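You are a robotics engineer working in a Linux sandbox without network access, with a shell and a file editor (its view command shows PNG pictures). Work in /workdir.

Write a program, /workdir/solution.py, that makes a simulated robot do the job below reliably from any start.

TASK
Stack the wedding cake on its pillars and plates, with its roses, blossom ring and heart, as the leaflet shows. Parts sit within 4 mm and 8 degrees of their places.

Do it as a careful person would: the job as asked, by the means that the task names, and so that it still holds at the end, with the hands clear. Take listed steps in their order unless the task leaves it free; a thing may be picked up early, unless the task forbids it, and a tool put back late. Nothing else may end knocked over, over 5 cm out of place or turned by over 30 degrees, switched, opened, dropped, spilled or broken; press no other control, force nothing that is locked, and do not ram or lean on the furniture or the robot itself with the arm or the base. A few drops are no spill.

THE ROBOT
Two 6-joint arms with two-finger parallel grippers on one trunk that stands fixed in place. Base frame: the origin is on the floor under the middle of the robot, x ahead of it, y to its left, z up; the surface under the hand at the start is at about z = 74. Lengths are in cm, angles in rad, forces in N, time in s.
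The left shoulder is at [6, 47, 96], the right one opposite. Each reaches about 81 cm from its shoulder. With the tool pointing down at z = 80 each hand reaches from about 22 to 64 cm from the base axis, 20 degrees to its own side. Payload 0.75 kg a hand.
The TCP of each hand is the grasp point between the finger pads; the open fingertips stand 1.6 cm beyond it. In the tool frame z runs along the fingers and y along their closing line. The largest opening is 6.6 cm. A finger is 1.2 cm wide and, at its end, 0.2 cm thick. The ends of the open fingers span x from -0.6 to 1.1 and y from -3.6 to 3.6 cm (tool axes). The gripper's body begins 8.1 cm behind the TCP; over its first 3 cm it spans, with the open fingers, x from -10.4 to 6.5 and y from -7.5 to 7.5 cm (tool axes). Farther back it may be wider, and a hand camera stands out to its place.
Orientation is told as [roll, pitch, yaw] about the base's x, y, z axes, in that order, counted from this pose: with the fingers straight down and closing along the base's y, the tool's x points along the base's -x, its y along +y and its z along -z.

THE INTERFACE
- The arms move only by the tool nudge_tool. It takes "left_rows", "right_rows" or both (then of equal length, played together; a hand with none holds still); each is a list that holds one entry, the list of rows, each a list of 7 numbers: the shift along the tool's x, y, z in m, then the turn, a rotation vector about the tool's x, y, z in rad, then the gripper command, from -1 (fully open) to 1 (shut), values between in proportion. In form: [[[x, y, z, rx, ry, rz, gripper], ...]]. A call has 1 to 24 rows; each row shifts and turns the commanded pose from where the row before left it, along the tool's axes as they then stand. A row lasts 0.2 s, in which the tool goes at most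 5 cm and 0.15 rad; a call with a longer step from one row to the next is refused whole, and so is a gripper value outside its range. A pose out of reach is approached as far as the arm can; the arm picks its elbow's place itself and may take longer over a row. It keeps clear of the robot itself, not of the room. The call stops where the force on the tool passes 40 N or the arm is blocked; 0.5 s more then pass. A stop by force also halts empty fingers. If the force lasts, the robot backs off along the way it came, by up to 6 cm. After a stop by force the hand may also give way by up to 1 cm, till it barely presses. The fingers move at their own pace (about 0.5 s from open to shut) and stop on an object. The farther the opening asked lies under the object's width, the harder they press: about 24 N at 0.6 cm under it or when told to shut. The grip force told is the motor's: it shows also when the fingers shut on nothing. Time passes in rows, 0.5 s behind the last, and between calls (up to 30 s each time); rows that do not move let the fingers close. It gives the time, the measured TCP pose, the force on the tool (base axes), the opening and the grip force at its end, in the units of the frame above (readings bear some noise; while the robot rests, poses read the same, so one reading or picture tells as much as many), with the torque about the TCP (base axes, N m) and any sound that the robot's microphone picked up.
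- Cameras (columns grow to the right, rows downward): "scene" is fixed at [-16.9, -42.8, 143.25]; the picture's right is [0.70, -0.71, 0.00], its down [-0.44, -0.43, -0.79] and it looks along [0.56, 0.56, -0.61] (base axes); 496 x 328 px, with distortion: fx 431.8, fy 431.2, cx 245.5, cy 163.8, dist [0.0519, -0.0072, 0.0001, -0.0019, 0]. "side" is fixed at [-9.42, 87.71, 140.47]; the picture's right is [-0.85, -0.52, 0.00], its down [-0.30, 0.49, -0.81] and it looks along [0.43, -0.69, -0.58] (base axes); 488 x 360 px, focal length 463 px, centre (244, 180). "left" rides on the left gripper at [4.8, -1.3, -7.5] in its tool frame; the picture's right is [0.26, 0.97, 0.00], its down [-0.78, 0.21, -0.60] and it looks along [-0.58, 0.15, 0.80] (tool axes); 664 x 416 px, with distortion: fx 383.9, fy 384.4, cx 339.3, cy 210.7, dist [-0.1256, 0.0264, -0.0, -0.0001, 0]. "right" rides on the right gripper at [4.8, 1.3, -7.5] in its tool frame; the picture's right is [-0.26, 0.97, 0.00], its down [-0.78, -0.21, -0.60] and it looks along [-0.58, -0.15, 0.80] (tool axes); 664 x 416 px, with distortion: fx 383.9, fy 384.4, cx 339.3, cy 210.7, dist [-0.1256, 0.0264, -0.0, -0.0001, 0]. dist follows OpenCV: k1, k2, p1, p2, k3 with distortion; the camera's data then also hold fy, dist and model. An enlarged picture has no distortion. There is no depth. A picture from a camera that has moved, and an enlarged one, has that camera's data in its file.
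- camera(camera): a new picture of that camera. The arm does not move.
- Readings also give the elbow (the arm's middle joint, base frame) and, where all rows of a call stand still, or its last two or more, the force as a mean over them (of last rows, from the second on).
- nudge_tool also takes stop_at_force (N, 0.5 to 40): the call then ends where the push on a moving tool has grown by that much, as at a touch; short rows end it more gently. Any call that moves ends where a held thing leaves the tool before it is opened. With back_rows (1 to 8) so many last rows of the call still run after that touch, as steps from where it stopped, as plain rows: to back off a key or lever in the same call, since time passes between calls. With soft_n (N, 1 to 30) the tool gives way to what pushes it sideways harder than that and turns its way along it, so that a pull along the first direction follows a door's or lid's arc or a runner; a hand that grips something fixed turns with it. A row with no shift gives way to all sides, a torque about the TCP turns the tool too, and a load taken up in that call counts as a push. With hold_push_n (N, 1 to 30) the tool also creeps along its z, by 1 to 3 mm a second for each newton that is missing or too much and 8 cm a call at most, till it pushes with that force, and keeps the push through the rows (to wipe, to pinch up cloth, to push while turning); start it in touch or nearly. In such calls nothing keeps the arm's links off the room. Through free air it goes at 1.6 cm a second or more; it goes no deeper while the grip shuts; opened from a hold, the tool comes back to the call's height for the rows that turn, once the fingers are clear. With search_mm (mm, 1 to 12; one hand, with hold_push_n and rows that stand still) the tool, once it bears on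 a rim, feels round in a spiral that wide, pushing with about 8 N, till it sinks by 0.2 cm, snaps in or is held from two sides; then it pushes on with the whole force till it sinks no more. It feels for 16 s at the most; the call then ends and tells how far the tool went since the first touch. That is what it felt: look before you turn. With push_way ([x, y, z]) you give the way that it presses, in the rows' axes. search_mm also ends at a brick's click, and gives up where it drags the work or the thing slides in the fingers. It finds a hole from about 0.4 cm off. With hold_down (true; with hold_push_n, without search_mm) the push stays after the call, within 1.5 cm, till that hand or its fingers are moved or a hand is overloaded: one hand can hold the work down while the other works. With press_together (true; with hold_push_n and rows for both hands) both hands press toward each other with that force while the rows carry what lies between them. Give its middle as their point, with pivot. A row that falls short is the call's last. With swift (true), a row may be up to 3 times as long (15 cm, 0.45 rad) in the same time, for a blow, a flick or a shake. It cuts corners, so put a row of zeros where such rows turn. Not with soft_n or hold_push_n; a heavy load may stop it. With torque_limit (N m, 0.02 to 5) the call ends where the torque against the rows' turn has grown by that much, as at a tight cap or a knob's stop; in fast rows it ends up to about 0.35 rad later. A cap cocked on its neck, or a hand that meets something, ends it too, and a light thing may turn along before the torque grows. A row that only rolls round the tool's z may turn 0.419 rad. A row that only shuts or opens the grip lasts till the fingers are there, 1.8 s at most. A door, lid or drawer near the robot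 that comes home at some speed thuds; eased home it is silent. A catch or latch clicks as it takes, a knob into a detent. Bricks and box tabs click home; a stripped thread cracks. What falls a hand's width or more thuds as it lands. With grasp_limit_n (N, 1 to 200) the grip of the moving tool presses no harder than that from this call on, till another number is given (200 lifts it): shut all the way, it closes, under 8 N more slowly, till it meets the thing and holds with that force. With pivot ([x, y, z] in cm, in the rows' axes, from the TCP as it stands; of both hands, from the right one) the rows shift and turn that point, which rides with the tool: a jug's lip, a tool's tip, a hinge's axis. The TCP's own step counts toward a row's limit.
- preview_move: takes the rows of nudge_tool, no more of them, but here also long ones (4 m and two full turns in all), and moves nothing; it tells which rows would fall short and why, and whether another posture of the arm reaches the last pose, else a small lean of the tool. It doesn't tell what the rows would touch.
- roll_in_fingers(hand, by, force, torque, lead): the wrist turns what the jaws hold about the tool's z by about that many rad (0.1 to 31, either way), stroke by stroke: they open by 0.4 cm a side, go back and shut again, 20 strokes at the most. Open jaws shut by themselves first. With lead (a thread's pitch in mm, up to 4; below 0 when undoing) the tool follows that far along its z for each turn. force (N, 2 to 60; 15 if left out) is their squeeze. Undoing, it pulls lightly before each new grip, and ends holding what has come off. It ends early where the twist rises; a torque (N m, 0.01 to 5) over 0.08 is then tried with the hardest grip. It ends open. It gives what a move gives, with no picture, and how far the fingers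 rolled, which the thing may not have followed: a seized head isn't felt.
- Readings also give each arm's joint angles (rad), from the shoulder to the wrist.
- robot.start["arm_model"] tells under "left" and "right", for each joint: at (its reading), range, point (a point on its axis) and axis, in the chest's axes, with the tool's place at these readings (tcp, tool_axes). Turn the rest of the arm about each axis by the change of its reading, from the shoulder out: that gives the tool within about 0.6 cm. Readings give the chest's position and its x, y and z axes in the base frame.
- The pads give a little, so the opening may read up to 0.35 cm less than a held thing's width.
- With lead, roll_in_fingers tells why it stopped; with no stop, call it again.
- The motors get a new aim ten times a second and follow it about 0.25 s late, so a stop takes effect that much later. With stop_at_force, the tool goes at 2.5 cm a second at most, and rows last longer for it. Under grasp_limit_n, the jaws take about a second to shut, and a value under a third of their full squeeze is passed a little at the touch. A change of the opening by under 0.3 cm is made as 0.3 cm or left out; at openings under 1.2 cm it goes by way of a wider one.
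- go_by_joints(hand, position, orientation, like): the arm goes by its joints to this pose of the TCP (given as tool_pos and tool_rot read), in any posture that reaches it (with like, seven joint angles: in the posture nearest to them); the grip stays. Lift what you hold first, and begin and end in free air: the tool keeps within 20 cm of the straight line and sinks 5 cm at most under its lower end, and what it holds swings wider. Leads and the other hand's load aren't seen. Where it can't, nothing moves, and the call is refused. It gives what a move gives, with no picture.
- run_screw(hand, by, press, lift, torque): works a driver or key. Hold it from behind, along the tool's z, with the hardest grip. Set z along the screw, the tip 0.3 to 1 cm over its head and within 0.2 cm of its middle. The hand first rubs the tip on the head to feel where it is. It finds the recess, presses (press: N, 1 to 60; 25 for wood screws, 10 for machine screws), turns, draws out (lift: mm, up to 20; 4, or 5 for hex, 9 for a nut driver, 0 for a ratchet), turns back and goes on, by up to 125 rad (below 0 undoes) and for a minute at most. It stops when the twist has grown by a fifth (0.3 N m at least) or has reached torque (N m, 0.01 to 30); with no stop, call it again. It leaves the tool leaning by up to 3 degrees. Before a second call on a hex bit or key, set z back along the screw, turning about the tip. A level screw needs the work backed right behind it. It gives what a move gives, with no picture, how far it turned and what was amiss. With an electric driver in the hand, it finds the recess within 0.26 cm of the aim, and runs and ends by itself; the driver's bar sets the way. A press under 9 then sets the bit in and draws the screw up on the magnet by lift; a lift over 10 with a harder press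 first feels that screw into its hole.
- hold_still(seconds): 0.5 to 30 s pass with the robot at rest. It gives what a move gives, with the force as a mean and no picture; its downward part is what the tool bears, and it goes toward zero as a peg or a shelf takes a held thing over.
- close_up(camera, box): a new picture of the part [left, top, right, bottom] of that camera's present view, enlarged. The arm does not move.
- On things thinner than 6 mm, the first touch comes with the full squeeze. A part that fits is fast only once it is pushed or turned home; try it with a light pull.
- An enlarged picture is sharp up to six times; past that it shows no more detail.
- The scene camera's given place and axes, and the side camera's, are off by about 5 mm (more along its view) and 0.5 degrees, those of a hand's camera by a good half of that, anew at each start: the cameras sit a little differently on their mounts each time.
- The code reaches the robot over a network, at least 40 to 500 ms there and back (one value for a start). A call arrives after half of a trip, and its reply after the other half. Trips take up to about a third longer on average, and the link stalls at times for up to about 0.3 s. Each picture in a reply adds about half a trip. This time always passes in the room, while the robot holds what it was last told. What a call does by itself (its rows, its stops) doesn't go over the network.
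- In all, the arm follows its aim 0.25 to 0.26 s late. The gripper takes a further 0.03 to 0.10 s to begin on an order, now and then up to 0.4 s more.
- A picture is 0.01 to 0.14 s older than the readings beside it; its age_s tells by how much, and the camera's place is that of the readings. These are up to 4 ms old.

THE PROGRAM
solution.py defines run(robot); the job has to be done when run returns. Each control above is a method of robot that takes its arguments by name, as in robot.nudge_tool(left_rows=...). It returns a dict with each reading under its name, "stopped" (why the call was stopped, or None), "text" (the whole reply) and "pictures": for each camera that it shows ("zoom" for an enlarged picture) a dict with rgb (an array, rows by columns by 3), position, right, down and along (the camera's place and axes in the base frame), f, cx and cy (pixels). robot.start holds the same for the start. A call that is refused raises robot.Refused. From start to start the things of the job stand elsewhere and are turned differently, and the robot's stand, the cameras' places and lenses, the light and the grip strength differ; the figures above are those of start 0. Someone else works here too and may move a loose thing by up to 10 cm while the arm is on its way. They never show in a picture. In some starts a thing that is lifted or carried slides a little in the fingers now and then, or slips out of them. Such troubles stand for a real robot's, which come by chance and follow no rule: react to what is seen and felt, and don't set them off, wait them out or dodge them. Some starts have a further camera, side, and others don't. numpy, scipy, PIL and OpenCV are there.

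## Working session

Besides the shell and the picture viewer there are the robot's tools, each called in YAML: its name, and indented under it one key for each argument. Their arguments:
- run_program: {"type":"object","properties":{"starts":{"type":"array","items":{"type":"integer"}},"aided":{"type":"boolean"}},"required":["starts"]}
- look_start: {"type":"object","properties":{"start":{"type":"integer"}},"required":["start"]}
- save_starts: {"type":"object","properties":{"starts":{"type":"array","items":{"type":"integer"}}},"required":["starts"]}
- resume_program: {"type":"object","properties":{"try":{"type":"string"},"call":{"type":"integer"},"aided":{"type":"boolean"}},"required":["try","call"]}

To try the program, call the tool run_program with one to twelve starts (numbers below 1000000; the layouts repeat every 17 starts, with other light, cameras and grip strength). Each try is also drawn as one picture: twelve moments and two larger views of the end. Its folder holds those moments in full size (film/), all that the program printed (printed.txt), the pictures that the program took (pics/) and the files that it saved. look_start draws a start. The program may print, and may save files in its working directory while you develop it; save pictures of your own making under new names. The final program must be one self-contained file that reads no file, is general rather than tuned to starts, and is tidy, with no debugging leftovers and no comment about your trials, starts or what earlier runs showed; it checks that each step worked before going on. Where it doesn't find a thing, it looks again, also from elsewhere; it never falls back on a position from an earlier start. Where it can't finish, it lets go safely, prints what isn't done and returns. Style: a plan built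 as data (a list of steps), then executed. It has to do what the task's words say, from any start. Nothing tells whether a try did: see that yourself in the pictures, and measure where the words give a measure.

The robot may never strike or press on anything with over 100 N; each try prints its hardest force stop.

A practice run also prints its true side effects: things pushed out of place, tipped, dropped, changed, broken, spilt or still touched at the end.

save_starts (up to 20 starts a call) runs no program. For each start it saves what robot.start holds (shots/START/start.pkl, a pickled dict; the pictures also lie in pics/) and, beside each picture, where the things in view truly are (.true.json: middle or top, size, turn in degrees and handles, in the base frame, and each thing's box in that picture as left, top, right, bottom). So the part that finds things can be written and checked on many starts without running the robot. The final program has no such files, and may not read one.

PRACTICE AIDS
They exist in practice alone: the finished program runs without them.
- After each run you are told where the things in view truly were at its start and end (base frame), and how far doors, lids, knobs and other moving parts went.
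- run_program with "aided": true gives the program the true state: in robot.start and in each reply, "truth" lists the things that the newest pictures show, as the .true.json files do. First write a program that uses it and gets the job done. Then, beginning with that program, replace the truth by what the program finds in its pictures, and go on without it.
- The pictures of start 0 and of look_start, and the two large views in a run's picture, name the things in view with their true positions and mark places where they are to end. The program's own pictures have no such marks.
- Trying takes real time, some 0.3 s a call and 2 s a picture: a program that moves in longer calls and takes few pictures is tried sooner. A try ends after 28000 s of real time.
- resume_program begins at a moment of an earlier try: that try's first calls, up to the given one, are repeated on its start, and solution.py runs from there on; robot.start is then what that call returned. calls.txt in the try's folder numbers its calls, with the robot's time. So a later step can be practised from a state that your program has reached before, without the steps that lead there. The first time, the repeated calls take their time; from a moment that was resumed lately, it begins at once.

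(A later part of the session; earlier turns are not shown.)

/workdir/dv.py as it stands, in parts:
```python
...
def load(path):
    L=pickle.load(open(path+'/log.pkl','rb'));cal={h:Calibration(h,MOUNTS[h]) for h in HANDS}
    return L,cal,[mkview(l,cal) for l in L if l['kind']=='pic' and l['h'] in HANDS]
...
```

```bash
cd /workdir; cat src/b_solids.py; cat geo.py; python -c "
import pickle
G=pickle.load(open('G.pkl','rb'))
print({k:round(v,2) for k,v in G.items()})"
```

```text
# ---------------------------------------------------------------- solid models

PAINTS = ("white", "green", "gold", "pink", "red", "purple", "dark")
PAINT_RANGES = np.float32([  # hue, its half range, least and most tint
    (0, 180, 0, 0.08), (-122, 24, 0.035, 1), (-66, 14, 0.07, 1), (26, 20, 0.07, 0.3), (8, 10, 0.22, 1),
    (83, 10, 0.05, 1), (0, 180, 0, 1)])


class Solid:
    """A convex body lofted through rings of points, which run anticlockwise and upward."""

    def __init__(self, rings, paint, weight=1.0, creases=None, step=0.2):
        rings = np.asarray(rings, float)
        self.rings, self.paint, self.weight = rings, paint, weight
        ahead = np.roll(rings, -1, 1)
        sides = unit(cross(ahead[1:] - rings[:-1], rings[1:] - ahead[:-1]))
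        caps = unit(cross(rings[[0, -1]], ahead[[0, -1]]).sum(1)) * [[-1], [1]]
        count = rings.shape[1]
        levels = np.concatenate([np.tile(caps[0], (1, count, 1)), sides, np.tile(caps[1], (1, count, 1))])
        corners = rings.reshape(-1, 3)
        self.normals = np.vstack([sides.reshape(-1, 3), caps])
        self.offsets = (corners @ self.normals.T).max(0)
        self.centre = (corners.min(0) + corners.max(0)) / 2
        self.radius = np.linalg.norm(corners - self.centre, axis=1).max()
        start, end, one, two = (np.concatenate([a.reshape(-1, 3), b.reshape(-1, 3)]) for a, b in (
            (rings, rings[:-1]), (ahead, rings[1:]), (levels[:-1], np.roll(sides, 1, 1)), (levels[1:], sides)))
        sharp = (one * two).sum(1) < 0.6
        if creases is not None:
            sharp[:len(corners)] = np.repeat([ring in creases for ring in range(len(rings))], count)
        self.edges = edge_samples(start, end, one, two, sharp, paint, weight, step)

    def hides(self, eye, points, margin):
        """Whether the solid, grown by the margin, lies between the eye and each point."""
        at_eye = self.normals @ eye - self.offsets - margin
        slope = (points - eye) @ self.normals.T
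        meet = -at_eye / np.where(abs(slope) < 1e-9, 1e-9, slope)
        entering = slope < -1e-9
        return np.where(entering, meet, 0).max(1).clip(0) < np.where(entering, 1, meet).min(1).clip(None, 1)


def edge_samples(start, end, one, two, sharp, paint, weight, step):
    """Rows of: point, direction, the two faces' normals, sharpness, paint and weight."""
    length = np.linalg.norm(end - start, axis=1)
    counts = np.ceil(length / step - 0.13).clip(1).astype(int)
    edge = np.repeat(np.arange(len(start)), counts)
    share = (np.arange(len(edge)) - (np.cumsum(counts) - counts)[edge] + 0.5) / counts[edge]
    return np.c_[start[edge] + share[:, None] * (end - start)[edge], unit(end - start)[edge], one[edge], two[edge],
                 sharp[edge], np.full(len(edge), PAINTS.index(paint)), weight * (length / counts)[edge].clip(0, 0.4)]


def ring_at(outline, z):
    return np.c_[outline, np.full(len(outline), z)]


def lathe(profile, paint, at=(0, 0), count=20, **options):
    return Solid([ring_at(circle(radius, count) + at, z) for radius, z in profile], paint, **options)


def oblong(x0, x1, y0, y1):
    return np.array([[x0, y0], [x1, y0], [x1, y1], [x0, y1]], float)


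def block(x0, x1, y0, y1, z0, z1, paint, **options):
    return Solid([ring_at(oblong(x0, x1, y0, y1), z) for z in (z0, z1)], paint, **options)


def mark(outline, z, facing, paint, weight=1.0):
    """The rim of a hole in a level face that looks up (facing 1) or down (-1)."""
    ring = ring_at(outline, z)
    normal = np.tile(facing * UP, (len(ring), 1))
    return edge_samples(ring, np.roll(ring, -1, 0), normal, normal, np.ones(len(ring)), paint, weight, 0.2)


class Shape:
    def __init__(self, solids, marks=()):
        self.solids = solids
        edges = np.vstack([solid.edges for solid in solids] + list(marks))
        self.edges = edges[edges[:, 14] > 0]
        self.centres = np.array([solid.centre for solid in solids])
        self.radii = np.array([solid.radius for solid in solids])
        self.corners = np.vstack([solid.rings.reshape(-1, 3) for solid in solids])
        self.centre = (self.corners.min(0) + self.corners.max(0)) / 2
        self.radius = np.linalg.norm(self.corners - self.centre, axis=1).max()

    def hides(self, eye, points, margin):
        rays, towards = points - eye, self.centres - eye
        lengths = np.linalg.norm(rays, axis=1)[:, None]
        along = rays @ towards.T / lengths
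        grown = self.radii + abs(margin)
        close = ((towards ** 2).sum(1) - along ** 2 < grown ** 2) & (along - grown < lengths) & (along > -grown)
        hidden = np.zeros(len(points), bool)
        for index in np.flatnonzero(close.any(0)):
            some = np.flatnonzero(close[:, index] & ~hidden)
            hidden[some] = self.solids[index].hides(eye, points[some], margin)
        return hidden

from core import *
G=dict(
 board_r=11.2,board_z=0.5,b_rib_r=9.2,b_rib_z=1.8,b_r=9.0,b_top=6.4,b_round=0.5,
 sock_r=0.72,sock_hole=0.35,b_sock=8.3,cup_R=7.2,cup_r=0.66,cup_hole=0.35,cup_z=7.7,
 b_peg_R=5.2,peg_r=0.42,peg_tip=0.25,peg_h=1.2,peg_taper=0.45,
 m_rib_r=6.1,m_rib_z=1.1,m_r=5.9,m_top=4.5,m_sock=6.4,m_peg_R=3.6,sq=0.8,
 t_rib_r=4.1,t_rib_z=1.0,t_r=3.9,t_top=3.9,t_sock=5.8,
 fl_r=0.9,fl_h=0.28,sh_r=0.8,p_hole=0.52,long=6.2,short=4.6,
 lp_r=7.15,sp_r=5.3,foot_h=0.7,foot_r=0.4,foot_tip=0.22,foot_taper=0.35,pl_t=0.4,post=0.67,post_top=3.4,post_tip=0.45,post_ch=0.4,
 stem_r=0.22,stem_tip=0.09,stem_taper=0.4,stem=1.1,cal_r=0.68,cal_h=0.3,
 pk_r0=0.7,pk_r1=1.1,pk_r2=1.3,pk_z1=1.9,pk_z2=2.65,pk_top=3.1,
 rd_cal=0.72,rd_r0=0.8,rd_r1=1.35,rd_r2=1.6,rd_z1=2.0,rd_z2=3.05,rd_top=3.6,
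 ring_r=1.87,ring_hole=0.92,ring_h=1.2,
 h_col=0.68,h_colh=0.25,h_t=0.27,h_z0=1.5,h_cx=0.95,h_cz=4.3,h_R=1.15,
 f_tx0=-0.2,f_tx1=0.75,f_ty0=0.0,f_ty1=0.2,f_tz=1.6,f_bx0=-2.1,f_bx1=2.1,f_by0=0.35,f_by1=2.2,f_bx2=2.1,f_bx3=-2.1,
 trayL_x=12.,trayL_y=12.,trayR_x=12.,trayR_y=14.,
)
def shapes(g):
    g=type('g',(),g);S={}
    def socket(r,z0,z1,at=(0,0),hole=g.sock_hole): return lathe([(r,z0),(r,z1)],'green',at),mark(circle(hole,16)+at,z1,1,'green')
    def pegs(R,z): return [lathe([(g.peg_r,z),(g.peg_r,z+g.peg_h-g.peg_taper),(g.peg_tip,z+g.peg_h)],'gold',at,16,creases=[0]) for at in circle(R,4,np.pi/4)]
    def body(rr,rz,r,z0,top,n):
        k=g.b_round
        return [lathe([(rr,z0),(rr,rz)],'pink',count=n,weight=0.3,step=0.6),lathe([(r,rz),(r,top-k),(r-0.08*k,top-0.6*k),(r-0.3*k,top-0.3*k),(r-0.6*k,top-0.08*k),(r-k,top)],'white',count=n,weight=0.15,creases=[],step=0.6)]
    s=[socket(g.sock_r,g.b_top,g.b_sock)]+[socket(g.cup_r,g.b_top,g.cup_z,at,g.cup_hole) for at in circle(g.cup_R,4)]
    S['bottom']=Shape([a for a,b in s]+pegs(g.b_peg_R,g.b_top)+body(g.b_rib_r,g.b_rib_z,g.b_r,g.board_z,g.b_top,40)+[lathe([(g.board_r,0),(g.board_r,g.board_z)],'gold',count=48,weight=0.3,step=0.8)],[b for a,b in s])
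    a,b=socket(g.sock_r,g.m_top,g.m_sock);sq=mark(oblong(-g.sq,g.sq,-g.sq,g.sq),0,-1,'white',3)
    S['middle']=Shape([a]+pegs(g.m_peg_R,g.m_top)+body(g.m_rib_r,g.m_rib_z,g.m_r,0,g.m_top,36),[b,sq])
    a,b=socket(g.sock_r,g.t_top,g.t_sock)
    S['top']=Shape([a]+body(g.t_rib_r,g.t_rib_z,g.t_r,0,g.t_top,32),[b,sq])
    for n,L in(('long',g.long),('short',g.short)):
        S[n]=Shape([lathe([(g.fl_r,0),(g.fl_r,g.fl_h)],'white',creases=[0]),lathe([(g.fl_r,L-g.fl_h),(g.fl_r,L)],'white',creases=[1]),lathe([(g.sh_r,g.fl_h),(g.sh_r,L-g.fl_h)],'white',creases=[],weight=0.5)],[mark(circle(g.p_hole,16),0,-1,'white'),mark(circle(g.p_hole,16),L,1,'white')])
    for n,r,R in(('large',g.lp_r,g.b_peg_R),('small',g.sp_r,g.m_peg_R)):
        z=g.foot_h+g.pl_t;sqr=lambda a,z:ring_at(oblong(-a,a,-a,a),z)
        S[n]=Shape([lathe([(r,g.foot_h),(r,z)],'white',count=48,weight=0.3,step=0.5),Solid([sqr(g.post,z),sqr(g.post,g.post_top-g.post_ch),sqr(g.post_tip,g.post_top)],'white')]+[lathe([(g.foot_tip,0),(g.foot_r,g.foot_taper),(g.foot_r,g.foot_h)],'white',at,16,creases=[]) for at in circle(R,4,np.pi/4)])
    stem=lambda p:lathe([(g.stem_tip,0),(g.stem_r,g.stem_taper),(g.stem_r,g.stem)],p,count=12,creases=[],weight=2,step=0.1)
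    for n,c,pr in(('pink',g.cal_r,[(g.pk_r0,g.stem+0.2),(g.pk_r1,g.pk_z1),(g.pk_r2,g.pk_z2),(0.7,g.pk_top-0.1)]),('red',g.rd_cal,[(g.rd_r0,g.stem+0.2),(g.rd_r1,g.rd_z1),(g.rd_r2,g.rd_z2),(0.85,g.rd_top-0.1)])):
        S[n]=Shape([stem('green'),lathe([(c,g.stem),(c,g.stem+g.cal_h)],'green',creases=[0]),lathe(pr,n,creases=[],weight=0.2)])
    S['ring']=Shape([lathe([(g.ring_r,0),(g.ring_r,g.ring_h)],'green',count=24,creases=[0])],[mark(circle(g.ring_hole,20),0,-1,'green'),mark(circle(g.ring_hole,20),g.ring_h,1,'green')])
    lobes=[]
    for sg in(1,-1):
        a=np.linspace(-0.75,2.6,12);o=np.vstack([[0.0,g.h_z0],np.c_[g.h_cx+g.h_R*np.cos(a),g.h_cz+g.h_R*np.sin(a)]])
        s=Solid([np.c_[sg*o[:,0],np.full(len(o),sg*y),o[:,1]] for y in(g.h_t,-g.h_t)],'gold',weight=0.6)
        s.edges=s.edges[sg*s.edges[:,0]>0.1];lobes.append(s)
    S['heart']=Shape([stem('gold'),lathe([(g.h_col,g.stem),(g.h_col,g.stem+g.h_colh)],'gold',creases=[])]+lobes)
    for n,sg in(('finger+',1),('finger-',-1)):
        tip=ring_at(oblong(g.f_tx0,g.f_tx1,g.f_ty0,g.f_ty1),g.f_tz);root=ring_at(np.array([[g.f_bx0,g.f_by0],[g.f_bx1,g.f_by0],[g.f_bx2,g.f_by1],[g.f_bx3,g.f_by1]]),-3.9)
        flip=lambda r:(np.array(r)*[1,sg,1])[:,::sg]
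        w=Solid(flip([root,tip]),'dark',step=0.15);e=w.edges;e[:,12]=0;w.edges=e[e[:,2]>-2.2]
        o=circle(1.2,12)+[1.45,-5.15]
        bulge=Solid(flip([np.c_[o[:,0],np.full(12,y),o[:,1]] for y in(2.65,0.74)]),'dark',weight=0)
        heel=Solid(flip([ring_at(oblong(-3.0,1.6,0.8,2.8),-8.1),ring_at(oblong(-2.3,1.6,0.55,2.7),-3.9)]),'dark',weight=0)
        S[n]=Shape([w,bulge,heel])
    S['hand']=Shape([block(-2.2,2.2,-7.5,7.5,-10.5,-7.5,'dark',weight=0),block(-3.4,3.4,-3,3,-22,-8.5,'dark',weight=0),block(-10.4,-3.4,-2.3,2.3,-13,-9.3,'dark',weight=0),block(2.2,6.5,-2.3,2.3,-9.5,-7.3,'dark',weight=0)])
    S['trayL']=Shape([block(-g.trayL_x,g.trayL_x,-g.trayL_y,g.trayL_y,0,0.8,'purple',step=0.7,creases=[1],weight=0.5)])
    S['trayR']=Shape([block(-g.trayR_x,g.trayR_x,-g.trayR_y,g.trayR_y,0,0.8,'purple',step=0.7,creases=[1],weight=0.5)])
    return S
{'board_r': 11.2, 'board_z': np.float64(1.01), 'b_rib_r': np.float64(9.07), 'b_rib_z': np.float64(2.02), 'b_r': np.float64(8.77), 'b_top': np.float64(6.51), 'b_round': 0.5, 'sock_r': np.float64(0.79), 'sock_hole': np.float64(0.38), 'b_sock': 8.3, 'cup_R': np.float64(7.23), 'cup_r': np.float64(0.67), 'cup_hole': np.float64(0.39), 'cup_z': np.float64(7.7), 'b_peg_R': np.float64(5.25), 'peg_r': np.float64(0.42), 'peg_tip': np.float64(0.31), 'peg_h': np.float64(0.94), 'peg_taper': np.float64(0.29), 'm_rib_r': np.float64(6.21), 'm_rib_z': np.float64(1.09), 'm_r': np.float64(5.97), 'm_top': np.float64(4.58), 'm_sock': 6.4, 'm_peg_R': np.float64(3.85), 'sq': np.float64(0.74), 't_rib_r': 4.1, 't_rib_z': 1.0, 't_r': 3.9, 't_top': 3.9, 't_sock': 5.8, 'fl_r': 0.99, 'fl_h': 0.27, 'sh_r': 0.87, 'p_hole': np.float64(0.58), 'long': 6.2, 'short': 4.6, 'lp_r': np.float64(7.18), 'sp_r': np.float64(5.15), 'foot_h': np.float64(0.77), 'foot_r':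 np.float64(0.42), 'foot_tip': np.float64(0.19), 'foot_taper': np.float64(0.29), 'pl_t': np.float64(0.29), 'post': np.float64(0.71), 'post_top': 3.4, 'post_tip': np.float64(0.51), 'post_ch': np.float64(0.43), 'stem_r': np.float64(0.2), 'stem_tip': np.float64(0.1), 'stem_taper': np.float64(0.32), 'stem': np.float64(1.14), 'cal_r': np.float64(0.66), 'cal_h': np.float64(0.3), 'pk_r0': np.float64(0.68), 'pk_r1': np.float64(1.09), 'pk_r2': np.float64(1.33), 'pk_z1': np.float64(1.9), 'pk_z2': np.float64(2.69), 'pk_top': 3.1, 'rd_cal': np.float64(0.67), 'rd_r0': np.float64(0.79), 'rd_r1': np.float64(1.35), 'rd_r2': np.float64(1.58), 'rd_z1': np.float64(2.07), 'rd_z2': np.float64(2.98), 'rd_top': 3.6, 'ring_r': np.float64(1.88), 'ring_hole': np.float64(0.91), 'ring_h': np.float64(1.05), 'h_col': np.float64(0.67), 'h_colh': np.float64(0.23), 'h_t': np.float64(0.29), 'h_z0': 1.5, 'h_cx': 0.95, 'h_cz': 3.9, 'h_R': 1.15, 'f_tx0': np.float64(-0.19), 'f_tx1': np.float64(0.81), 'f_ty0': np.float64(0.01), 'f_ty1': np.float64(0.14), 'f_tz': 1.6, 'f_bx0': np.float64(-2.18), 'f_bx1': np.float64(1.53), 'f_by0': np.float64(0.55), 'f_by1': np.float64(2.6), 'f_bx2': np.float64(1.89), 'f_bx3': np.float64(-2.28), 'trayL_x': 12.0, 'trayL_y': 12.0, 'trayR_x': 12.0, 'trayR_y': 14.0}
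```

```bash
cd /workdir; cat src/d_vision.py
```

```text
# ---------------------------------------------------------------- pictures and model fitting

def ramp(value, zero, one):
    return np.clip((value - zero) / (one - zero), 0, 1)


def hue_and_tint(colours):
    """Hue in degrees (red 0, blue 90) and its strength, whatever the brightness."""
    total = colours.sum(-1) + 30
    redness, blueness = (colours[..., 0] - colours[..., 1]) / total, (colours[..., 2] - colours[..., 1]) / total
    return np.degrees(np.arctan2(blueness, redness)), np.hypot(redness, blueness)


def paint_match(colours, paints):
    """How well each row of colours suits that row's paint, from 0 to 1."""
    hue, tint = hue_and_tint(colours)
    middle, width, least, most = PAINT_RANGES[paints].T.reshape(4, -1, *[1] * (hue.ndim - 1))
    return ramp(abs(hue - middle), width + 10, width) * ramp(tint, least / 2 - 0.01, least) * ramp(tint, 2 * most, most)


def spread(shift, turn):
    """The information matrix of a pose known to within these shifts and turns."""
    return np.diag(np.r_[np.broadcast_to(shift, 3), np.broadcast_to(turn, 3)] ** -2.0)


class Thing:
    """A body and what is believed about its pose; a held one's pose is in the holder's tool frame."""

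    def __init__(self, kind, pose, holder=None):
        self.kind, self.shape, self.pose, self.holder = kind, SHAPES[kind], pose, holder
        self.expect(spread(0.1, 0.02))
        self.score = self.seen = 0.0
        self.covariance = np.eye(6)

    def expect(self, info, pose=None):
        self.mean, self.info = self.pose if pose is None else pose, info
        return self

    def error(self):
        return twist_between(self.mean, self.pose)

    def update(self, step):
        self.pose = twisted(self.pose, step)

    @property
    def place(self):
        return self.pose[:3, 3]

    @property
    def middle(self):
        return carry(self.pose, self.shape.centre)


class Slack:
    """The small error of an arm's calibration in one posture."""

    def __init__(self, shift=0.12, turn=0.003):
        self.twist, self.info = np.zeros(6), spread(shift, turn)

    def error(self):
        return self.twist

    def update(self, step):
        self.twist = self.twist + step


@dataclass
class Posture:
    """An arm's state while a picture was taken."""
    calibration: Calibration
    q: np.ndarray
    opening: float
    slack: Slack

    def tool(self):
        return twisted(self.calibration.tool(self.q), self.slack.twist)


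@dataclass
class Outline:
    """Points on the visible edges of a thing in one picture."""
    points: np.ndarray
    pixels: np.ndarray
    normals: np.ndarray
    scale: np.ndarray
    paints: np.ndarray
    weights: np.ndarray


def fingers_of(hand, opening):
    return [Thing("finger+", frame([0, opening / 2, 0]), hand), Thing("finger-", frame([0, -opening / 2, 0]), hand)]


def sample(image, pixels):
    pixels = pixels.astype(np.float32)
    flat = pixels.reshape(len(pixels), -1, 2)
    values = cv2.remap(image, flat, None, cv2.INTER_LINEAR, borderMode=cv2.BORDER_REPLICATE)
    return values.reshape(pixels.shape[:-1] + image.shape[2:])


class View:
    """An undistorted picture of a hand's camera."""

    def __init__(self, hand, picture, postures, balance=(1, 1, 1)):
        self.hand, self.postures = hand, postures
        self.image = cv2.GaussianBlur(picture["rgb"].astype(np.float32), (0, 0), 0.8) * np.float32(balance)
        self.focal, self.centre = picture["f"], np.array([picture["cx"], picture["cy"]]) - 0.5
        self.size = np.array(self.image.shape[1::-1])
        self.grippers = [finger for name, posture in postures.items() for finger in fingers_of(name, posture.opening)]
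        self.grippers.append(Thing("hand", frame(), OTHER[hand]))
        self.refresh()

    def refresh(self):
        self.tools = {hand: posture.tool() for hand, posture in self.postures.items()}
        self.camera = self.tools[self.hand] @ self.postures[self.hand].calibration.mount()
        self.eye = self.camera[:3, 3]

    def pose_of(self, thing):
        return self.tools[thing.holder] @ thing.pose if thing.holder else thing.pose

    def project(self, points):
        local = (points - self.eye) @ self.camera[:3, :3]
        return local[..., :2] / local[..., 2:].clip(0.5) * self.focal + self.centre, local[..., 2]

    def rays(self, pixels):
        flat = (np.asarray(pixels, float) - self.centre) / self.focal
        return unit(np.concatenate([flat, np.ones_like(flat[..., :1])], -1) @ self.camera[:3, :3].T)

    def inside(self, pixels, depth, border=3):
        return (depth > 2) & (pixels > border).all(-1) & (pixels < self.size - 1 - border).all(-1)

    def hidden(self, points, scene, subject=None):
        hidden = np.zeros(len(points), bool)
        bodies = [*self.grippers, *scene]
        poses = np.array([self.pose_of(body) for body in bodies])
        towards = np.array([carry(pose, body.shape.centre) for pose, body in zip(poses, bodies)]) - self.eye
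        along = unit(points - self.eye) @ towards.T
        radii = np.array([body.shape.radius for body in bodies]) + 0.1
        for index in np.flatnonzero(((towards ** 2).sum(1) - along.clip(0) ** 2 < radii ** 2).any(0)):
            body, back, rest = bodies[index], inverse(poses[index]), np.flatnonzero(~hidden)
            margin = 0.08 if index < len(self.grippers) and body is not subject else -0.025
            hidden[rest] = body.shape.hides(carry(back, self.eye), carry(back, points[rest]), margin)
        return hidden

    def open_pixels(self, scene, height):
        """A picture-sized mask of where the level plane at this height is in plain sight."""
        width, rows = self.size // 5
        pixels = (np.dstack(np.meshgrid(np.arange(width), np.arange(rows))) + 0.5) * self.size / [width, rows] - 0.5
        rays = self.rays(pixels.reshape(-1, 2))
        reach = (height - self.eye[2]) / rays[:, 2].clip(None, -1e-3)
        free = (reach > 0) & (reach < 55) & ~self.hidden(self.eye + rays * reach.clip(1, 55)[:, None], scene)
        return cv2.resize(cv2.erode(free.reshape(rows, width).astype(np.float32), np.ones((2, 2))), tuple(self.size))

    def outline(self, thing, scene=()):
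        pose, edges = self.pose_of(thing), thing.shape.edges
        gaze = carry(inverse(pose), self.eye) - edges[:, :3]
        one, two = (gaze * edges[:, 6:9]).sum(1) > 0, (gaze * edges[:, 9:12]).sum(1) > 0
        edges = edges[(one != two) | (one & (edges[:, 12] > 0))]
        points = carry(pose, edges[:, :3])
        pixels, depth = self.project(points)
        keep = np.flatnonzero(self.inside(pixels, depth))
        if len(keep):
            known = any(thing is body for body in [*self.grippers, *scene])
            keep = keep[~self.hidden(points[keep], scene if known else [*scene, thing], thing)]
        edges, points, pixels, scale = edges[keep], points[keep], pixels[keep], self.focal / depth[keep]
        along = (self.project(points + 0.01 * edges[:, 3:6] @ pose[:3, :3].T)[0] - pixels) / 0.01
        outward = self.project(points + 0.01 * (edges[:, 6:9] + edges[:, 9:12]) @ pose[:3, :3].T)[0] - pixels
        normals = unit(along[:, ::-1] * [1, -1])
        normals *= np.where((normals * outward).sum(1) < 0, -1, 1)[:, None]
        weights = edges[:, 14] * (np.linalg.norm(along, axis=1) / scale).clip(0, 1)
        return Outline(points, pixels, normals, scale, edges[:, 13].astype(int), weights)

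    def seek(self, line, reach, shift=0.0):
        """For each outline point: how far out the likeliest edge lies, in pixels, and how clear it is."""
        reach = np.maximum(reach * line.scale, 2.2)
        half = int(min(reach.max(), 40)) + 5
        steps = np.arange(-half, half + 1)
        across = line.normals[:, None, None] * steps[:, None, None]
        beside = (line.normals[:, ::-1] * [1, -1])[:, None, None] * np.array([-1.0, 0, 1])[:, None]
        strip = sample(self.image, (line.pixels + shift)[:, None, None] + across + beside)
        profile = strip.mean(2)
        rise = np.zeros(profile.shape[:2])
        rise[:, 1:-1] = np.linalg.norm(profile[:, 2:] - profile[:, :-2], axis=-1)
        drift = np.linalg.norm(strip[:, :, 2] - strip[:, :, 0], axis=-1)
        contrast = rise / (ndimage.uniform_filter1d(profile.mean(-1), 5, axis=1) + 25)
        clear = contrast ** 2 / (contrast ** 2 + 0.05 ** 2) * rise ** 2 / (rise ** 2 + 2 * drift ** 2 + 1e-6)
        clear *= 0.15 + 0.85 * paint_match(np.roll(profile, 2, 1), line.paints)
        peak = (rise > np.roll(rise, 1, 1)) & (rise >= np.roll(rise, -1, 1)) & (abs(steps) <= reach[:, None] + 1)
        merit = peak * clear * contrast ** 0.3 * np.exp(-(steps / reach[:, None]) ** 2)
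        rows, best = np.arange(len(reach)), merit.argmax(1).clip(1, 2 * half - 1)
        before, at, after = (rise[rows, best + k] for k in (-1, 0, 1))
        fine = (0.5 * (before - after) / np.minimum(before - 2 * at + after, -1e-6)).clip(-0.5, 0.5)
        offset = steps[best] + fine + (line.normals * shift).sum(1)
        return offset, clear[rows, best] * peak[rows, best]

    def slide(self, line, reach):
        """The shift in pixels, within the reach in cm, that best lays an outline on the picture's edges."""
        scale = np.median(line.scale)
        shrink = max(1.0, scale / 22)
        span = int(np.ceil(reach * scale / shrink))
        spots = line.pixels / shrink
        corner = np.floor(spots.min(0)) - span - 4
        width, height = (np.ceil(spots.max(0)) + span + 5 - corner).astype(int)
        soft = cv2.GaussianBlur(self.image, (0, 0), 0.4 * shrink) if shrink > 1.3 else self.image
        patch = cv2.warpAffine(soft, np.c_[np.eye(2) * shrink, corner * shrink], (width, height),
                               flags=cv2.INTER_LINEAR | cv2.WARP_INVERSE_MAP, borderMode=cv2.BORDER_REPLICATE)
        edges = edge_maps(patch)
        paints = {paint: 0.15 + 0.85 * paint_match(patch[None], np.array([paint]))[0] for paint in set(line.paints)}
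        bins = np.round(np.arctan2(line.normals[:, 1], line.normals[:, 0]) / np.pi * 8).astype(int) % 8
        first = np.round(spots - corner).astype(int) - span
        inner = np.round(spots - corner - 2 * line.normals).astype(int) - span
        size = 2 * span + 1
        total = np.zeros((size, size), np.float32)
        for (x, y), (u, v), slot, paint, weight in zip(first, inner, bins, line.paints, line.weights):
            total += weight * edges[slot][y:y + size, x:x + size] * paints[paint][v:v + size, u:u + size]
        shifts = np.dstack(np.meshgrid(np.arange(size), np.arange(size))) - span
        total *= 1 - 0.15 * (shifts ** 2).sum(-1) / span ** 2
        return shifts.reshape(-1, 2)[total.argmax()] * shrink


def edge_maps(image):
    """How clear an edge there is at each pixel, for eight directions."""
    level = cv2.blur(image.mean(-1), (5, 5)) + 25
    gx, gy = (cv2.Sobel(image, cv2.CV_32F, *order, scale=0.25) / level[..., None] for order in ((1, 0), (0, 1)))
    xx, xy, yy = (gx * gx).sum(-1), (gx * gy).sum(-1), (gy * gy).sum(-1)
    maps = []
    for angle in np.arange(8) * np.pi / 8:
        c, s = np.float32(np.cos(angle)), np.float32(np.sin(angle))
        power = (c * c * xx + 2 * c * s * xy + s * s * yy).clip(0)
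        maps.append(power / (power + 0.08 ** 2) * (power / (xx + yy + 1e-9)) ** 3)
    return maps


def fit(views, things, scene=(), loose=(), reach=(0.3, 0.2, 0.12, 0.08), slide=0.0, steady=False, calibrate=False):
    """Moves the loose things, and the views unless they are steady, till the things' edges match the pictures.

    Sets each thing's score (the share of its visible outline that was found) and covariance.
    """
    postures = [posture for view in views for posture in view.postures.values()]
    blocks = list(loose) + ([] if steady else [posture.slack for posture in postures])
    blocks = list(dict.fromkeys(blocks + [posture.calibration for posture in postures if calibrate]))
    ends = np.cumsum([0] + [len(item.info) for item in blocks])
    columns = {item: np.arange(ends[k], ends[k + 1]) for k, item in enumerate(blocks)}
    prior = np.zeros((ends[-1], ends[-1]))
    for item in blocks:
        prior[np.ix_(columns[item], columns[item])] = item.info
    scene = list(dict.fromkeys([*scene, *things]))
    for stage, distance in enumerate(reach):
        terms = []
        for view in views:
            fingers = [part for part in view.grippers if calibrate and part.holder == view.hand]
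            for thing in [*things, *fingers]:
                line = view.outline(thing, scene)
                if len(line.weights) < 4:
                    continue
                sliding = slide and stage == 0 and line.weights.sum() > 1.5
                offset, clear = view.seek(line, distance, view.slide(line, slide) if sliding else 0.0)
                terms.append((thing, line, offset, clear, *derivatives(view, thing, line, columns)))
        bias = np.concatenate([item.error() for item in blocks]) if blocks else np.zeros(0)
        step = np.zeros(ends[-1])
        for tolerance in (slide + distance if stage == 0 else distance) * np.array([1.0, 0.6, 0.4, 0.3]):
            normal, pull = prior.copy(), -prior @ bias
            for thing, line, offset, clear, index, slope in terms:
                miss = (offset - slope @ step[index]) / np.maximum(tolerance * line.scale, 0.7)
                weight = line.weights * clear / (1 + miss ** 2) ** 2 / 0.4 / (0.4 ** 2 + (0.012 * line.scale) ** 2)
                normal[np.ix_(index, index)] += slope.T @ (slope * weight[:, None])
                pull[index] += slope.T @ (weight * offset)
            step = np.linalg.solve(normal, pull)
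        for item in blocks:
            item.update(step[columns[item]])
        for view in views if not steady else ():
            view.refresh()
    covariance = np.linalg.inv(normal)
    for thing in things:
        found = thing.seen = 0.0
        for subject, line, offset, clear, index, slope in terms:
            if subject is thing:
                miss = (offset - slope @ step[index]) / np.maximum(0.05 * line.scale, 1.1)
                found += (line.weights * clear * np.exp(-0.5 * miss ** 2)).sum()
                thing.seen += line.weights.sum()
        thing.score = found / (thing.seen + 0.5)
        if thing in columns:
            thing.covariance = covariance[np.ix_(columns[thing], columns[thing])]


def derivatives(view, thing, line, columns):
    """Which unknowns move an outline across itself in the picture, and by how many pixels each."""
    flat = (line.pixels - view.centre) / view.focal
    push = (np.c_[line.normals, -(line.normals * flat).sum(1)] * line.scale[:, None]) @ view.camera[:3, :3].T
    parts = {}

    def lever(origin):
        return np.c_[push, cross(line.points - origin, push)]

    def add(item, slope):
        if item in columns:
            parts[item] = parts.get(item, 0) + slope

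    own = lever(view.pose_of(thing)[:3, 3])
    add(thing, own @ np.kron(np.eye(2), view.tools[thing.holder][:3, :3]) if thing.holder else own)
    for hand, sign in [(view.hand, -1)] + ([(thing.holder, 1)] if thing.holder else []):
        posture, slope = view.postures[hand], sign * lever(view.tools[hand][:3, 3])
        add(posture.slack, slope)
        if posture.calibration in columns:
            joints, seat = posture.calibration.sensitivity(posture.q)
            add(posture.calibration, slope @ (joints + seat if sign < 0 else joints))
    if not parts:
        return np.zeros(0, int), np.zeros((len(push), 0))
    return np.concatenate([columns[item] for item in parts]), np.hstack(list(parts.values()))
```

```bash
cd /workdir; cat dv.py gfit.py c1.py c3.py; cat surv.py survey_run.py
```

```text
import pickle,time,sys
from PIL import Image
import core
from core import *
import geo
np.set_printoptions(precision=2,suppress=True,linewidth=200)
SHAPES.update(geo.shapes(geo.G))
MOUNTS={}
_s=pickle.load(open('shots/0/start.pkl','rb'))
for h in HANDS: MOUNTS[h]=inverse(read_pose(_s,h))@camera_pose(_s['pictures'][h])
def mkview(l,cal,slack=None,cls=View):
    h=l['h'];P={}
    for k in HANDS:
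        t=camera_pose(l['pic'])@inverse(MOUNTS[h]) if k==h else read_pose(l['r'],k)
        P[k]=Posture(cal[k],joints_for(k,t),l['r'][k+'_gripper_width'],slack[k] if slack else Slack())
    v=cls(h,l['pic'],P);v.rgb=l['pic']['rgb'];v.name=l.get('name');return v
def load(path):
    L=pickle.load(open(path+'/log.pkl','rb'));cal={h:Calibration(h,MOUNTS[h]) for h in HANDS}
    return L,cal,[mkview(l,cal) for l in L if l['kind']=='pic' and l['h'] in HANDS]
def draw(view,things,scene=(),z=1,box=None,fingers=True,gamma=1):
    im=(255*(np.clip(view.image,0,255)/255)**gamma).astype(np.uint8);x0=y0=0
    if box is not None: x0,y0,x1,y1=[int(b) for b in box];x0=max(x0,0);y0=max(y0,0);im=im[y0:y1,x0:x1]
    im=cv2.resize(im,None,fx=z,fy=z,interpolation=cv2.INTER_CUBIC)
    sc=list(dict.fromkeys([*scene,*things]))
    for t in list(things)+(view.grippers if fingers else []):
        ln=view.outline(t,sc)
        for p in ln.pixels:
            cv2.circle(im,tuple(np.round(((p-[x0,y0]+0.5)*z-0.5)*16).astype(int).tolist()),12,(255,0,0) if t.holder is None else (0,255,255),-1,cv2.LINE_AA,4)
    return im
def grid(ims,out,cols=3):
    H=max(i.shape[0] for i in ims);W=max(i.shape[1] for i in ims);M=np.zeros((H*((len(ims)+cols-1)//cols),W*cols,3),np.uint8)
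    for k,i in enumerate(ims): M[k//cols*H:k//cols*H+i.shape[0],k%cols*W:k%cols*W+i.shape[1]]=i
    Image.fromarray(M).save(out)
from dv import *
import inspect
from scipy.spatial import cKDTree
exec(inspect.getsource(core.fit).replace("calibrate and part.holder == view.hand","calibrate and (part.holder == view.hand or getattr(view,'both',0))"),core.__dict__)
fit=core.fit
Thing.shape=property(lambda s:SHAPES[s.kind],lambda s,v:None)
class Geom:
    def __init__(s,names,sig=0.15):
        s.names=names;s.x0=np.array([geo.G[n] for n in names]);s.info=np.eye(len(names))/sig**2;s.build()
    def build(s):
        SHAPES.update(geo.shapes(geo.G));s.D={k:np.zeros((len(v.edges),3,len(s.names))) for k,v in SHAPES.items()};s.tree={k:cKDTree(v.edges[:,:3]) for k,v in SHAPES.items()}
        for i,n in enumerate(s.names):
            g=dict(geo.G);g[n]+=1e-6
            for k,v in geo.shapes(g).items():
                if v.edges.shape==SHAPES[k].edges.shape: s.D[k][:,:,i]=(v.edges[:,:3]-SHAPES[k].edges[:,:3])/1e-6
    def error(s): return np.array([geo.G[n] for n in s.names])-s.x0
    def update(s,d):
        for n,x in zip(s.names,d): geo.G[n]+=x
        s.build()
    def show(s): print(', '.join(f'{n}={geo.G[n]:.3f}' for n in s.names))
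_d=core.derivatives
def deriv(view,thing,line,columns):
    idx,sl=_d(view,thing,line,columns)
    for g in columns:
        if isinstance(g,Geom):
            pose=view.pose_of(thing);rows=g.tree[thing.kind].query(carry(inverse(pose),line.points))[1]
            flat=(line.pixels-view.centre)/view.focal
            push=(np.c_[line.normals,-(line.normals*flat).sum(1)]*line.scale[:,None])@view.camera[:3,:3].T@pose[:3,:3]
            idx=np.r_[idx,columns[g]];sl=np.c_[sl,np.einsum('ni,nik->nk',push,g.D[thing.kind][rows])]
    return idx,sl
core.derivatives=deriv
def saveG(): pickle.dump(geo.G,open('G.pkl','wb'))
import os
if os.path.exists('G.pkl'): geo.G.update(pickle.load(open('G.pkl','rb')));SHAPES.update(geo.shapes(geo.G))
from gfit import *
geo.G.update(fl_h=0.27,fl_r=0.99,sh_r=0.87,h_cz=3.9);SHAPES.update(geo.shapes(geo.G));saveG()
def white_balance(rgb):
    px=cv2.blur(rgb,(5,5)).reshape(-1,3).astype(float);low=px.min(1)
    w=px[(low>np.percentile(low,92))].mean(0);return w.mean()/w
FEAT=np.vstack([[0,0],circle(7.23,4),circle(5.25,4,np.pi/4)]);FZ=np.r_[7.5,[7.1]*4,[7.0]*4]
def spots(view):
    r,g,b=(view.image+8).transpose(2,0,1);s=r+g+b;out=[]
    for k,m in enumerate([(g-np.maximum(r,b))/s>0.02,((r-b)/s>0.12)&((g-b)/s>0.07)]):
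        n,lab,st,c=cv2.connectedComponentsWithStats(cv2.morphologyEx(m.astype(np.uint8),cv2.MORPH_CLOSE,np.ones((3,3))))
        ok=(st[:,4]>25)&(st[:,4]<1500)&(st[:,2:4].max(1)<60);out.append(c[ok])
    return out
def findcake(view):
    G,Y=spots(view)
    def drop(px):
        r=view.rays(px.reshape(-1,2));return (view.eye+r*((81.2-view.eye[2])/r[:,2:].clip(None,-0.1)))[:,:2]
    g,y=drop(G),drop(Y);best=(0,None)
    for i,c in enumerate(g):
        for o in g:
            d=np.linalg.norm(o-c)
            if not 5.5<d<9.5: continue
            P=c+FEAT@about(2,np.arctan2(*(o-c)[::-1]))[:2,:2].T*d/7.23
            D=np.linalg.norm(P[:,None]-np.vstack([g,y]),axis=2);D[:5,len(g):]=9;D[5:,:len(g)]=9
            sc=np.exp(-(D.min(1)/1.2)**2).sum()
            if sc>best[0]: best=(sc,D,c,np.arctan2(*(o-c)[::-1]))
    if best[0]<4.5: return None
    sc,D,c,a=best;ok=D.min(1)<1.5;yaw=wrapped(a,np.pi/2)
    return standing([*c,74],yaw),carry(standing([0,0,0],a-yaw),np.c_[FEAT,FZ])[ok],np.vstack([G,Y])[D.argmin(1)[ok]],sc
from scipy.optimize import least_squares
def calib(V,cal):
    cake=None;used=[]
    for v in V:
        v.refresh();f=findcake(v)
        if f is None: continue
        if cake is None: cake=Thing('bottom',f[0]).expect(spread([3,3,0.01],[0.001,0.001,0.1]))
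        sl=v.postures[v.hand].slack;X=carry(cake.pose,f[1])
        def res(x):
            sl.twist=x;v.refresh();return np.r_[(v.project(X)[0]-f[2]).ravel(),x/[1,1,1,.03,.03,.03]]
        res(least_squares(res,np.zeros(6),loss='soft_l1').x);used.append(v)
        fit([v],[cake],loose=[],reach=(0.3,0.15),calibrate=False) if 0 else None
    fit(used,[cake],loose=[cake],calibrate=True,slide=0.5,reach=(0.4,0.3,0.2,0.12,0.08))
    for v in V: v.refresh()
    fit(V,[cake],loose=[cake],calibrate=True,reach=(0.3,0.2,0.12,0.08))
    return cake,len(used)
def prep(s):
    L,cal,V=load(f'runs/009_start{s}');bal={h:white_balance([v for v in V if v.hand==h][0].rgb) for h in HANDS}
    for v in V: v.image*=np.float32(bal[v.hand])
    cake,n=calib(V,cal);return L,cal,V,cake,n,bal
if __name__=='__main__':
  for s in(0,1,2,3,4,5,9,10,11):
    t=time.time();L,cal,V,cake,n,bal=prep(s);c=L[0]['r']['truth'][0]
    print(s,n,round(time.time()-t,1),round(cake.score,2),cake.place[:2]-c['centre'][:2],round(np.degrees(yaw_of(cake.pose))-c['yaw']-90,1),bal['left'],bal['right'],np.std([v.postures[v.hand].slack.twist*[10,10,10,57,57,57] for v in V],0))
    for h in HANDS: print('   ',np.degrees(cal[h].values[:10]),cal[h].values[10:13],np.degrees(cal[h].values[13:]))
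from c1 import *
def ortho(V,z,scene,o=(16,-48),n=(540,1200),cell=0.1):
    tot=0;cnt=1e-3
    for v in V:
        K=np.array([[v.focal,0,v.centre[0]],[0,v.focal,v.centre[1]],[0,0,1]])
        H=K@v.camera[:3,:3].T@np.array([[0,cell,o[0]-v.eye[0]],[cell,0,o[1]-v.eye[1]],[0,0,z-v.eye[2]]])
        m=v.open_pixels(scene,z)[...,None]
        w=cv2.warpPerspective(np.dstack([v.image*m,m]),H,n[::-1],flags=cv2.INTER_LINEAR|cv2.WARP_INVERSE_MAP)
        jj,ii=np.meshgrid(np.arange(n[1]),np.arange(n[0]));w*=(H[2,0]*jj+H[2,1]*ii+H[2,2]>3)[...,None]
        tot=tot+w[...,:3];cnt=cnt+w[...,3:]
    return (tot/cnt).clip(0,255).astype(np.uint8),cnt[...,0]
if __name__=='__main__':
    ims=[]
    for s in(4,10):
        L,cal,V,cake,n,bal=prep(s);print(cake.score,cake.place)
        im,c=ortho(V,75.3,[cake]);im=cv2.resize(im,None,fx=1.6,fy=1.6)
        for x in range(20,70,5): cv2.putText(im,f'-{x}',(0,int((x-16)*16)+4),0,0.45,(255,0,0))
        for y in range(-45,70,5): cv2.putText(im,f'|{y}',(int((y+48)*16)-2,12),0,0.45,(255,0,0))
        ims.append(im)
    grid(ims,'view/a.png',1)
MOUNT={'left':np.array([4.83,-1.28,-7.5]),'right':np.array([4.83,1.28,-7.5])}
def okq(q): return q is not None and (q>LO+0.08).all() and (q<HI-0.08).all() and q[2]>0.55 and q[4]>0.3
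def view_pose(h,X,dist,az,tilt,roll=0):
    R=toolR(az,tilt,roll);ray=np.array([-0.37,0.1*-SG[h],0.92])
    return X-R@(MOUNT[h]+ray*dist),R
def survey_poses(h,cake):
    s=-SG[h];out=[]
    def add(X,dist,daz,tilt,roll=0):
        X=np.array(X,float);rad=np.arctan2(*(X-SH[h])[1::-1])
        for k in range(14):
            p,R=view_pose(h,X,dist,rad+daz*max(0.3,1-0.06*k),tilt+0.06*k,roll)
            if okq(ik(h,p,R)) and p[2]>90 and p[0]>21: out.append((p,R));return
    x,y=cake[:2]
    for dist,daz,tilt,roll in ((27,0.9,0.0,0),(24,0.5,0.55,0.5),(30,0,-0.1,0),(24,-0.5,0.5,-0.5),(27,-0.9,0.1,0)): add([x,y,80.5],dist,daz*s,tilt,roll*s)
    add([x+17,y+s*8,75],30,0,0)
    add([x+9,y+s*21,76],29,s*0.5,-0.2)
    add([x-4,y+s*20,76],29,-s*0.5,-0.3)
    add([x-4,y+s*34,76],29,-s*0.6,-0.3)
    add([x+10,y+s*37,76],30,0,-0.2)
    add([x+4,y+s*26,76],32,s*0.6,0.15)
    return out
import numpy as np
from scipy.spatial.transform import Rotation as Rot
R0=np.diag([-1.,1,-1])
def rx(a): c,s=np.cos(a),np.sin(a); return np.array([[1,0,0],[0,c,-s],[0,s,c]])
def ry(a): c,s=np.cos(a),np.sin(a); return np.array([[c,0,s],[0,1,0],[-s,0,c]])
def rz(a): c,s=np.cos(a),np.sin(a); return np.array([[c,-s,0],[s,c,0],[0,0,1]])
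TOOL=np.array([[0,0,1.],[0,1,0],[-1,0,0]])
SH={'left':np.array([6,47,96.]),'right':np.array([6,-47,96.])}
SG={'left':-1,'right':1}
UP=np.array([5.955,0,30.0]);FORE=30.0;HAND=19.97
LO=np.array([-3.054,-1.815,0.035,-3.054,-1.833,-3.054]);HI=np.array([3.054,1.222,3.107,3.054,2.199,3.054])
def q6(r,h):
    q=r[h+'_joint angles'];return np.array(q[:2]+q[3:],float)
def chain(h,q):
    s=SG[h]
    A=rz(s*q[0]);B=A@ry(q[1]);e=SH[h]+B@UP
    C=B@ry(q[2]-np.pi/2);w=e+C[:,0]*FORE
    D=C@rx(s*q[3]);E=D@ry(q[4]);F=E@rx(s*q[5])
    p=w+F[:,0]*HAND
    axes=np.array([[0,0,s],A[:,1],A[:,1],s*C[:,0],D[:,1],s*E[:,0]])
    pts=np.array([SH[h],SH[h],e,w,w,w])
    return p,F@TOOL,axes,pts
def fk(h,q): return chain(h,q)[:2]
def jac(h,q):
    p,R,ax,pts=chain(h,q)
    return np.vstack([np.cross(ax,p-pts).T,ax.T])
def ik(h,p,R):
    s=SG[h];w=p-R[:,2]*HAND-SH[h]
    a=np.arctan2(w[1],w[0]);r=np.hypot(w[0],w[1]);d=np.hypot(r,w[2]);U=np.linalg.norm(UP);off=np.arctan2(UP[0],UP[2])
    c=(d*d-U*U-FORE**2)/(2*U*FORE)
    if abs(c)>1: return None
    b=np.arccos(c)
    q2=np.arctan2(r,w[2])-np.arctan2(FORE*np.sin(b),U+FORE*np.cos(b))-off
    q3=b+off
    M=(rz(a)@ry(q2+q3-np.pi/2)).T@R@TOOL.T
    q5=np.arccos(np.clip(M[0,0],-1,1))
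    q4=np.arctan2(M[1,0],-M[2,0]);qq=np.arctan2(M[0,1],M[0,2])
    return np.array([s*a,q2,q3,s*q4,q5,s*qq])
def toolR(az,tilt,roll=0.):
    return rz(az)@ry(-tilt)@R0@rz(roll)
import numpy as np, time, pickle
from PIL import Image
from scipy.spatial.transform import Rotation as Rot
def rmat(rpy): return Rot.from_euler('xyz',rpy).as_matrix()@np.diag([-1.,1,-1])
def pose(r,h): return np.array(r[h+'_tool_pos'],float), rmat(r[h+'_tool_rot'])
def rows_to(p0,Ra,p1,Rb,g,step=3.0,rstep=0.12):
    rv=Rot.from_matrix(Ra.T@Rb).as_rotvec()
    n=int(max(1,np.ceil(np.linalg.norm(p1-p0)/step),np.ceil(np.linalg.norm(rv)/rstep)))
    rows=[];R=Ra
    for i in range(n):
        d=R.T@(p1-p0)/n/100
        rows.append([*map(float,d),*map(float,rv/n),float(g)])
        R=R@Rot.from_rotvec(rv/n).as_matrix()
    return rows
class Arms:
    def __init__(s,robot):
        s.robot=robot; s.r=robot.start
        s.cmd={h:pose(s.r,h) for h in ('left','right')}
        s.g={'left':-1,'right':-1}
        s.log=[dict(kind='start',r={k:v for k,v in s.r.items() if k!='pictures'})]
    def go(s,h,p,R=None,g=None,step=3.0,rstep=0.12,**kw):
        p=np.array(p,float)
        if R is None: R=s.cmd[h][1]
        if g is not None: s.g[h]=g
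        rows=rows_to(*s.cmd[h],p,R,s.g[h],step,rstep)
        while rows:
            s.r=s.robot.nudge_tool(**{h+'_rows':[rows[:24]]},**kw); rows=rows[24:]
        s.cmd[h]=(p,R)
        m,Rm=pose(s.r,h)
        s.log.append(dict(kind='go',h=h,cmd=(p,R),r=s.r))
        s.say(h)
        return s.r
    def say(s,h):
        p,R=s.cmd[h];m,Rm=pose(s.r,h)
        print(h,'cmd',p.round(2),'err',(m-p).round(2),'rot err',np.degrees(Rot.from_matrix(Rm@R.T).as_rotvec()).round(2),'F',s.r[h+'_force'],'w',s.r[h+'_gripper_width'],s.r['stopped'],'t',s.r['t'])
    def pic(s,cam,box=None,name=None):
        r=s.robot.close_up(camera=cam,box=[int(b) for b in box]) if box is not None else s.robot.camera(camera=cam)
        p=r['pictures']['zoom' if box is not None else cam]
        s.log.append(dict(kind='pic',h=cam,pic=p,r=s.r,name=name,box=box,truth=r.get('truth')))
        if name: Image.fromarray(p['rgb']).save(name+'.png')
        return p
    def save(s): pickle.dump(s.log,open('log.pkl','wb'))
MOUNT={'left':np.array([4.83,-1.28,-7.5]),'right':np.array([4.83,1.28,-7.5])}
def okq(q): return q is not None and (q>LO+0.08).all() and (q<HI-0.08).all() and q[2]>0.55 and q[4]>0.3
def view_pose(h,X,dist,az,tilt,roll=0):
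    R=toolR(az,tilt,roll);ray=np.array([-0.37,0.1*-SG[h],0.92])
    return X-R@(MOUNT[h]+ray*dist),R
def survey_poses(h,cake):
    s=-SG[h];out=[]
    def add(X,dist,daz,tilt,roll=0):
        X=np.array(X,float);rad=np.arctan2(*(X-SH[h])[1::-1])
        for k in range(14):
            p,R=view_pose(h,X,dist,rad+daz*max(0.3,1-0.06*k),tilt+0.06*k,roll)
            if okq(ik(h,p,R)) and p[2]>90 and p[0]>21: out.append((p,R));return
    x,y=cake[:2]
    for dist,daz,tilt,roll in ((27,0.9,0.0,0),(24,0.5,0.55,0.5),(30,0,-0.1,0),(24,-0.5,0.5,-0.5),(27,-0.9,0.1,0)): add([x,y,80.5],dist,daz*s,tilt,roll*s)
    add([x+17,y+s*8,75],30,0,0)
    add([x+9,y+s*21,76],29,s*0.5,-0.2)
    add([x-4,y+s*20,76],29,-s*0.5,-0.3)
    add([x-4,y+s*34,76],29,-s*0.6,-0.3)
    add([x+10,y+s*37,76],30,0,-0.2)
    add([x+4,y+s*26,76],32,s*0.6,0.15)
    return out
def jgo(A,h,p,R):
    q0=ik(h,*A.cmd[h]);q1=ik(h,p,R)
    n=int(np.ceil(max(np.linalg.norm(p-A.cmd[h][0])/3.2,abs(q1-q0).max()/0.11,Rot.from_matrix(R@A.cmd[h][1].T).magnitude()/0.11)))
    rows=[]
    for t in np.arange(1,n+1)/n:
        b=fk(h,q0+t*(q1-q0));rows+=rows_to(*A.cmd[h],*b,A.g[h],4.9,0.148);A.cmd[h]=b
    while rows:
        A.r=A.robot.nudge_tool(**{h+'_rows':[rows[:24]]});rows=rows[24:]
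    A.log.append(dict(kind='go',h=h,cmd=A.cmd[h],r=A.r))
    e=np.linalg.norm(pose(A.r,h)[0]-p)
    if e>2.5 or A.r['stopped']: print(h,p.round(1),e,A.r['stopped'])
def run(robot):
    A=Arms(robot)
    A.log[0]['pics']=robot.start['pictures']
    cake=[np.array(t['centre']) for t in robot.start['truth'] if t['name'].startswith('bottom')][0]
    jgo(A,'right',np.array([32,-34,102.]),toolR(0.4,0.1))
    for h in ('left','right'):
        for p,R in survey_poses(h,cake):
            jgo(A,h,p,R);A.pic(h,[0,0,664,416])
        if h=='left': jgo(A,'left',np.array([32,45,102.]),toolR(0,0.1))
    for l in A.log:
        l.pop('truth',None)
        if l['kind']!='start': l['r']={k:v for k,v in l['r'].items() if k not in('truth','text')}
    A.save()
```

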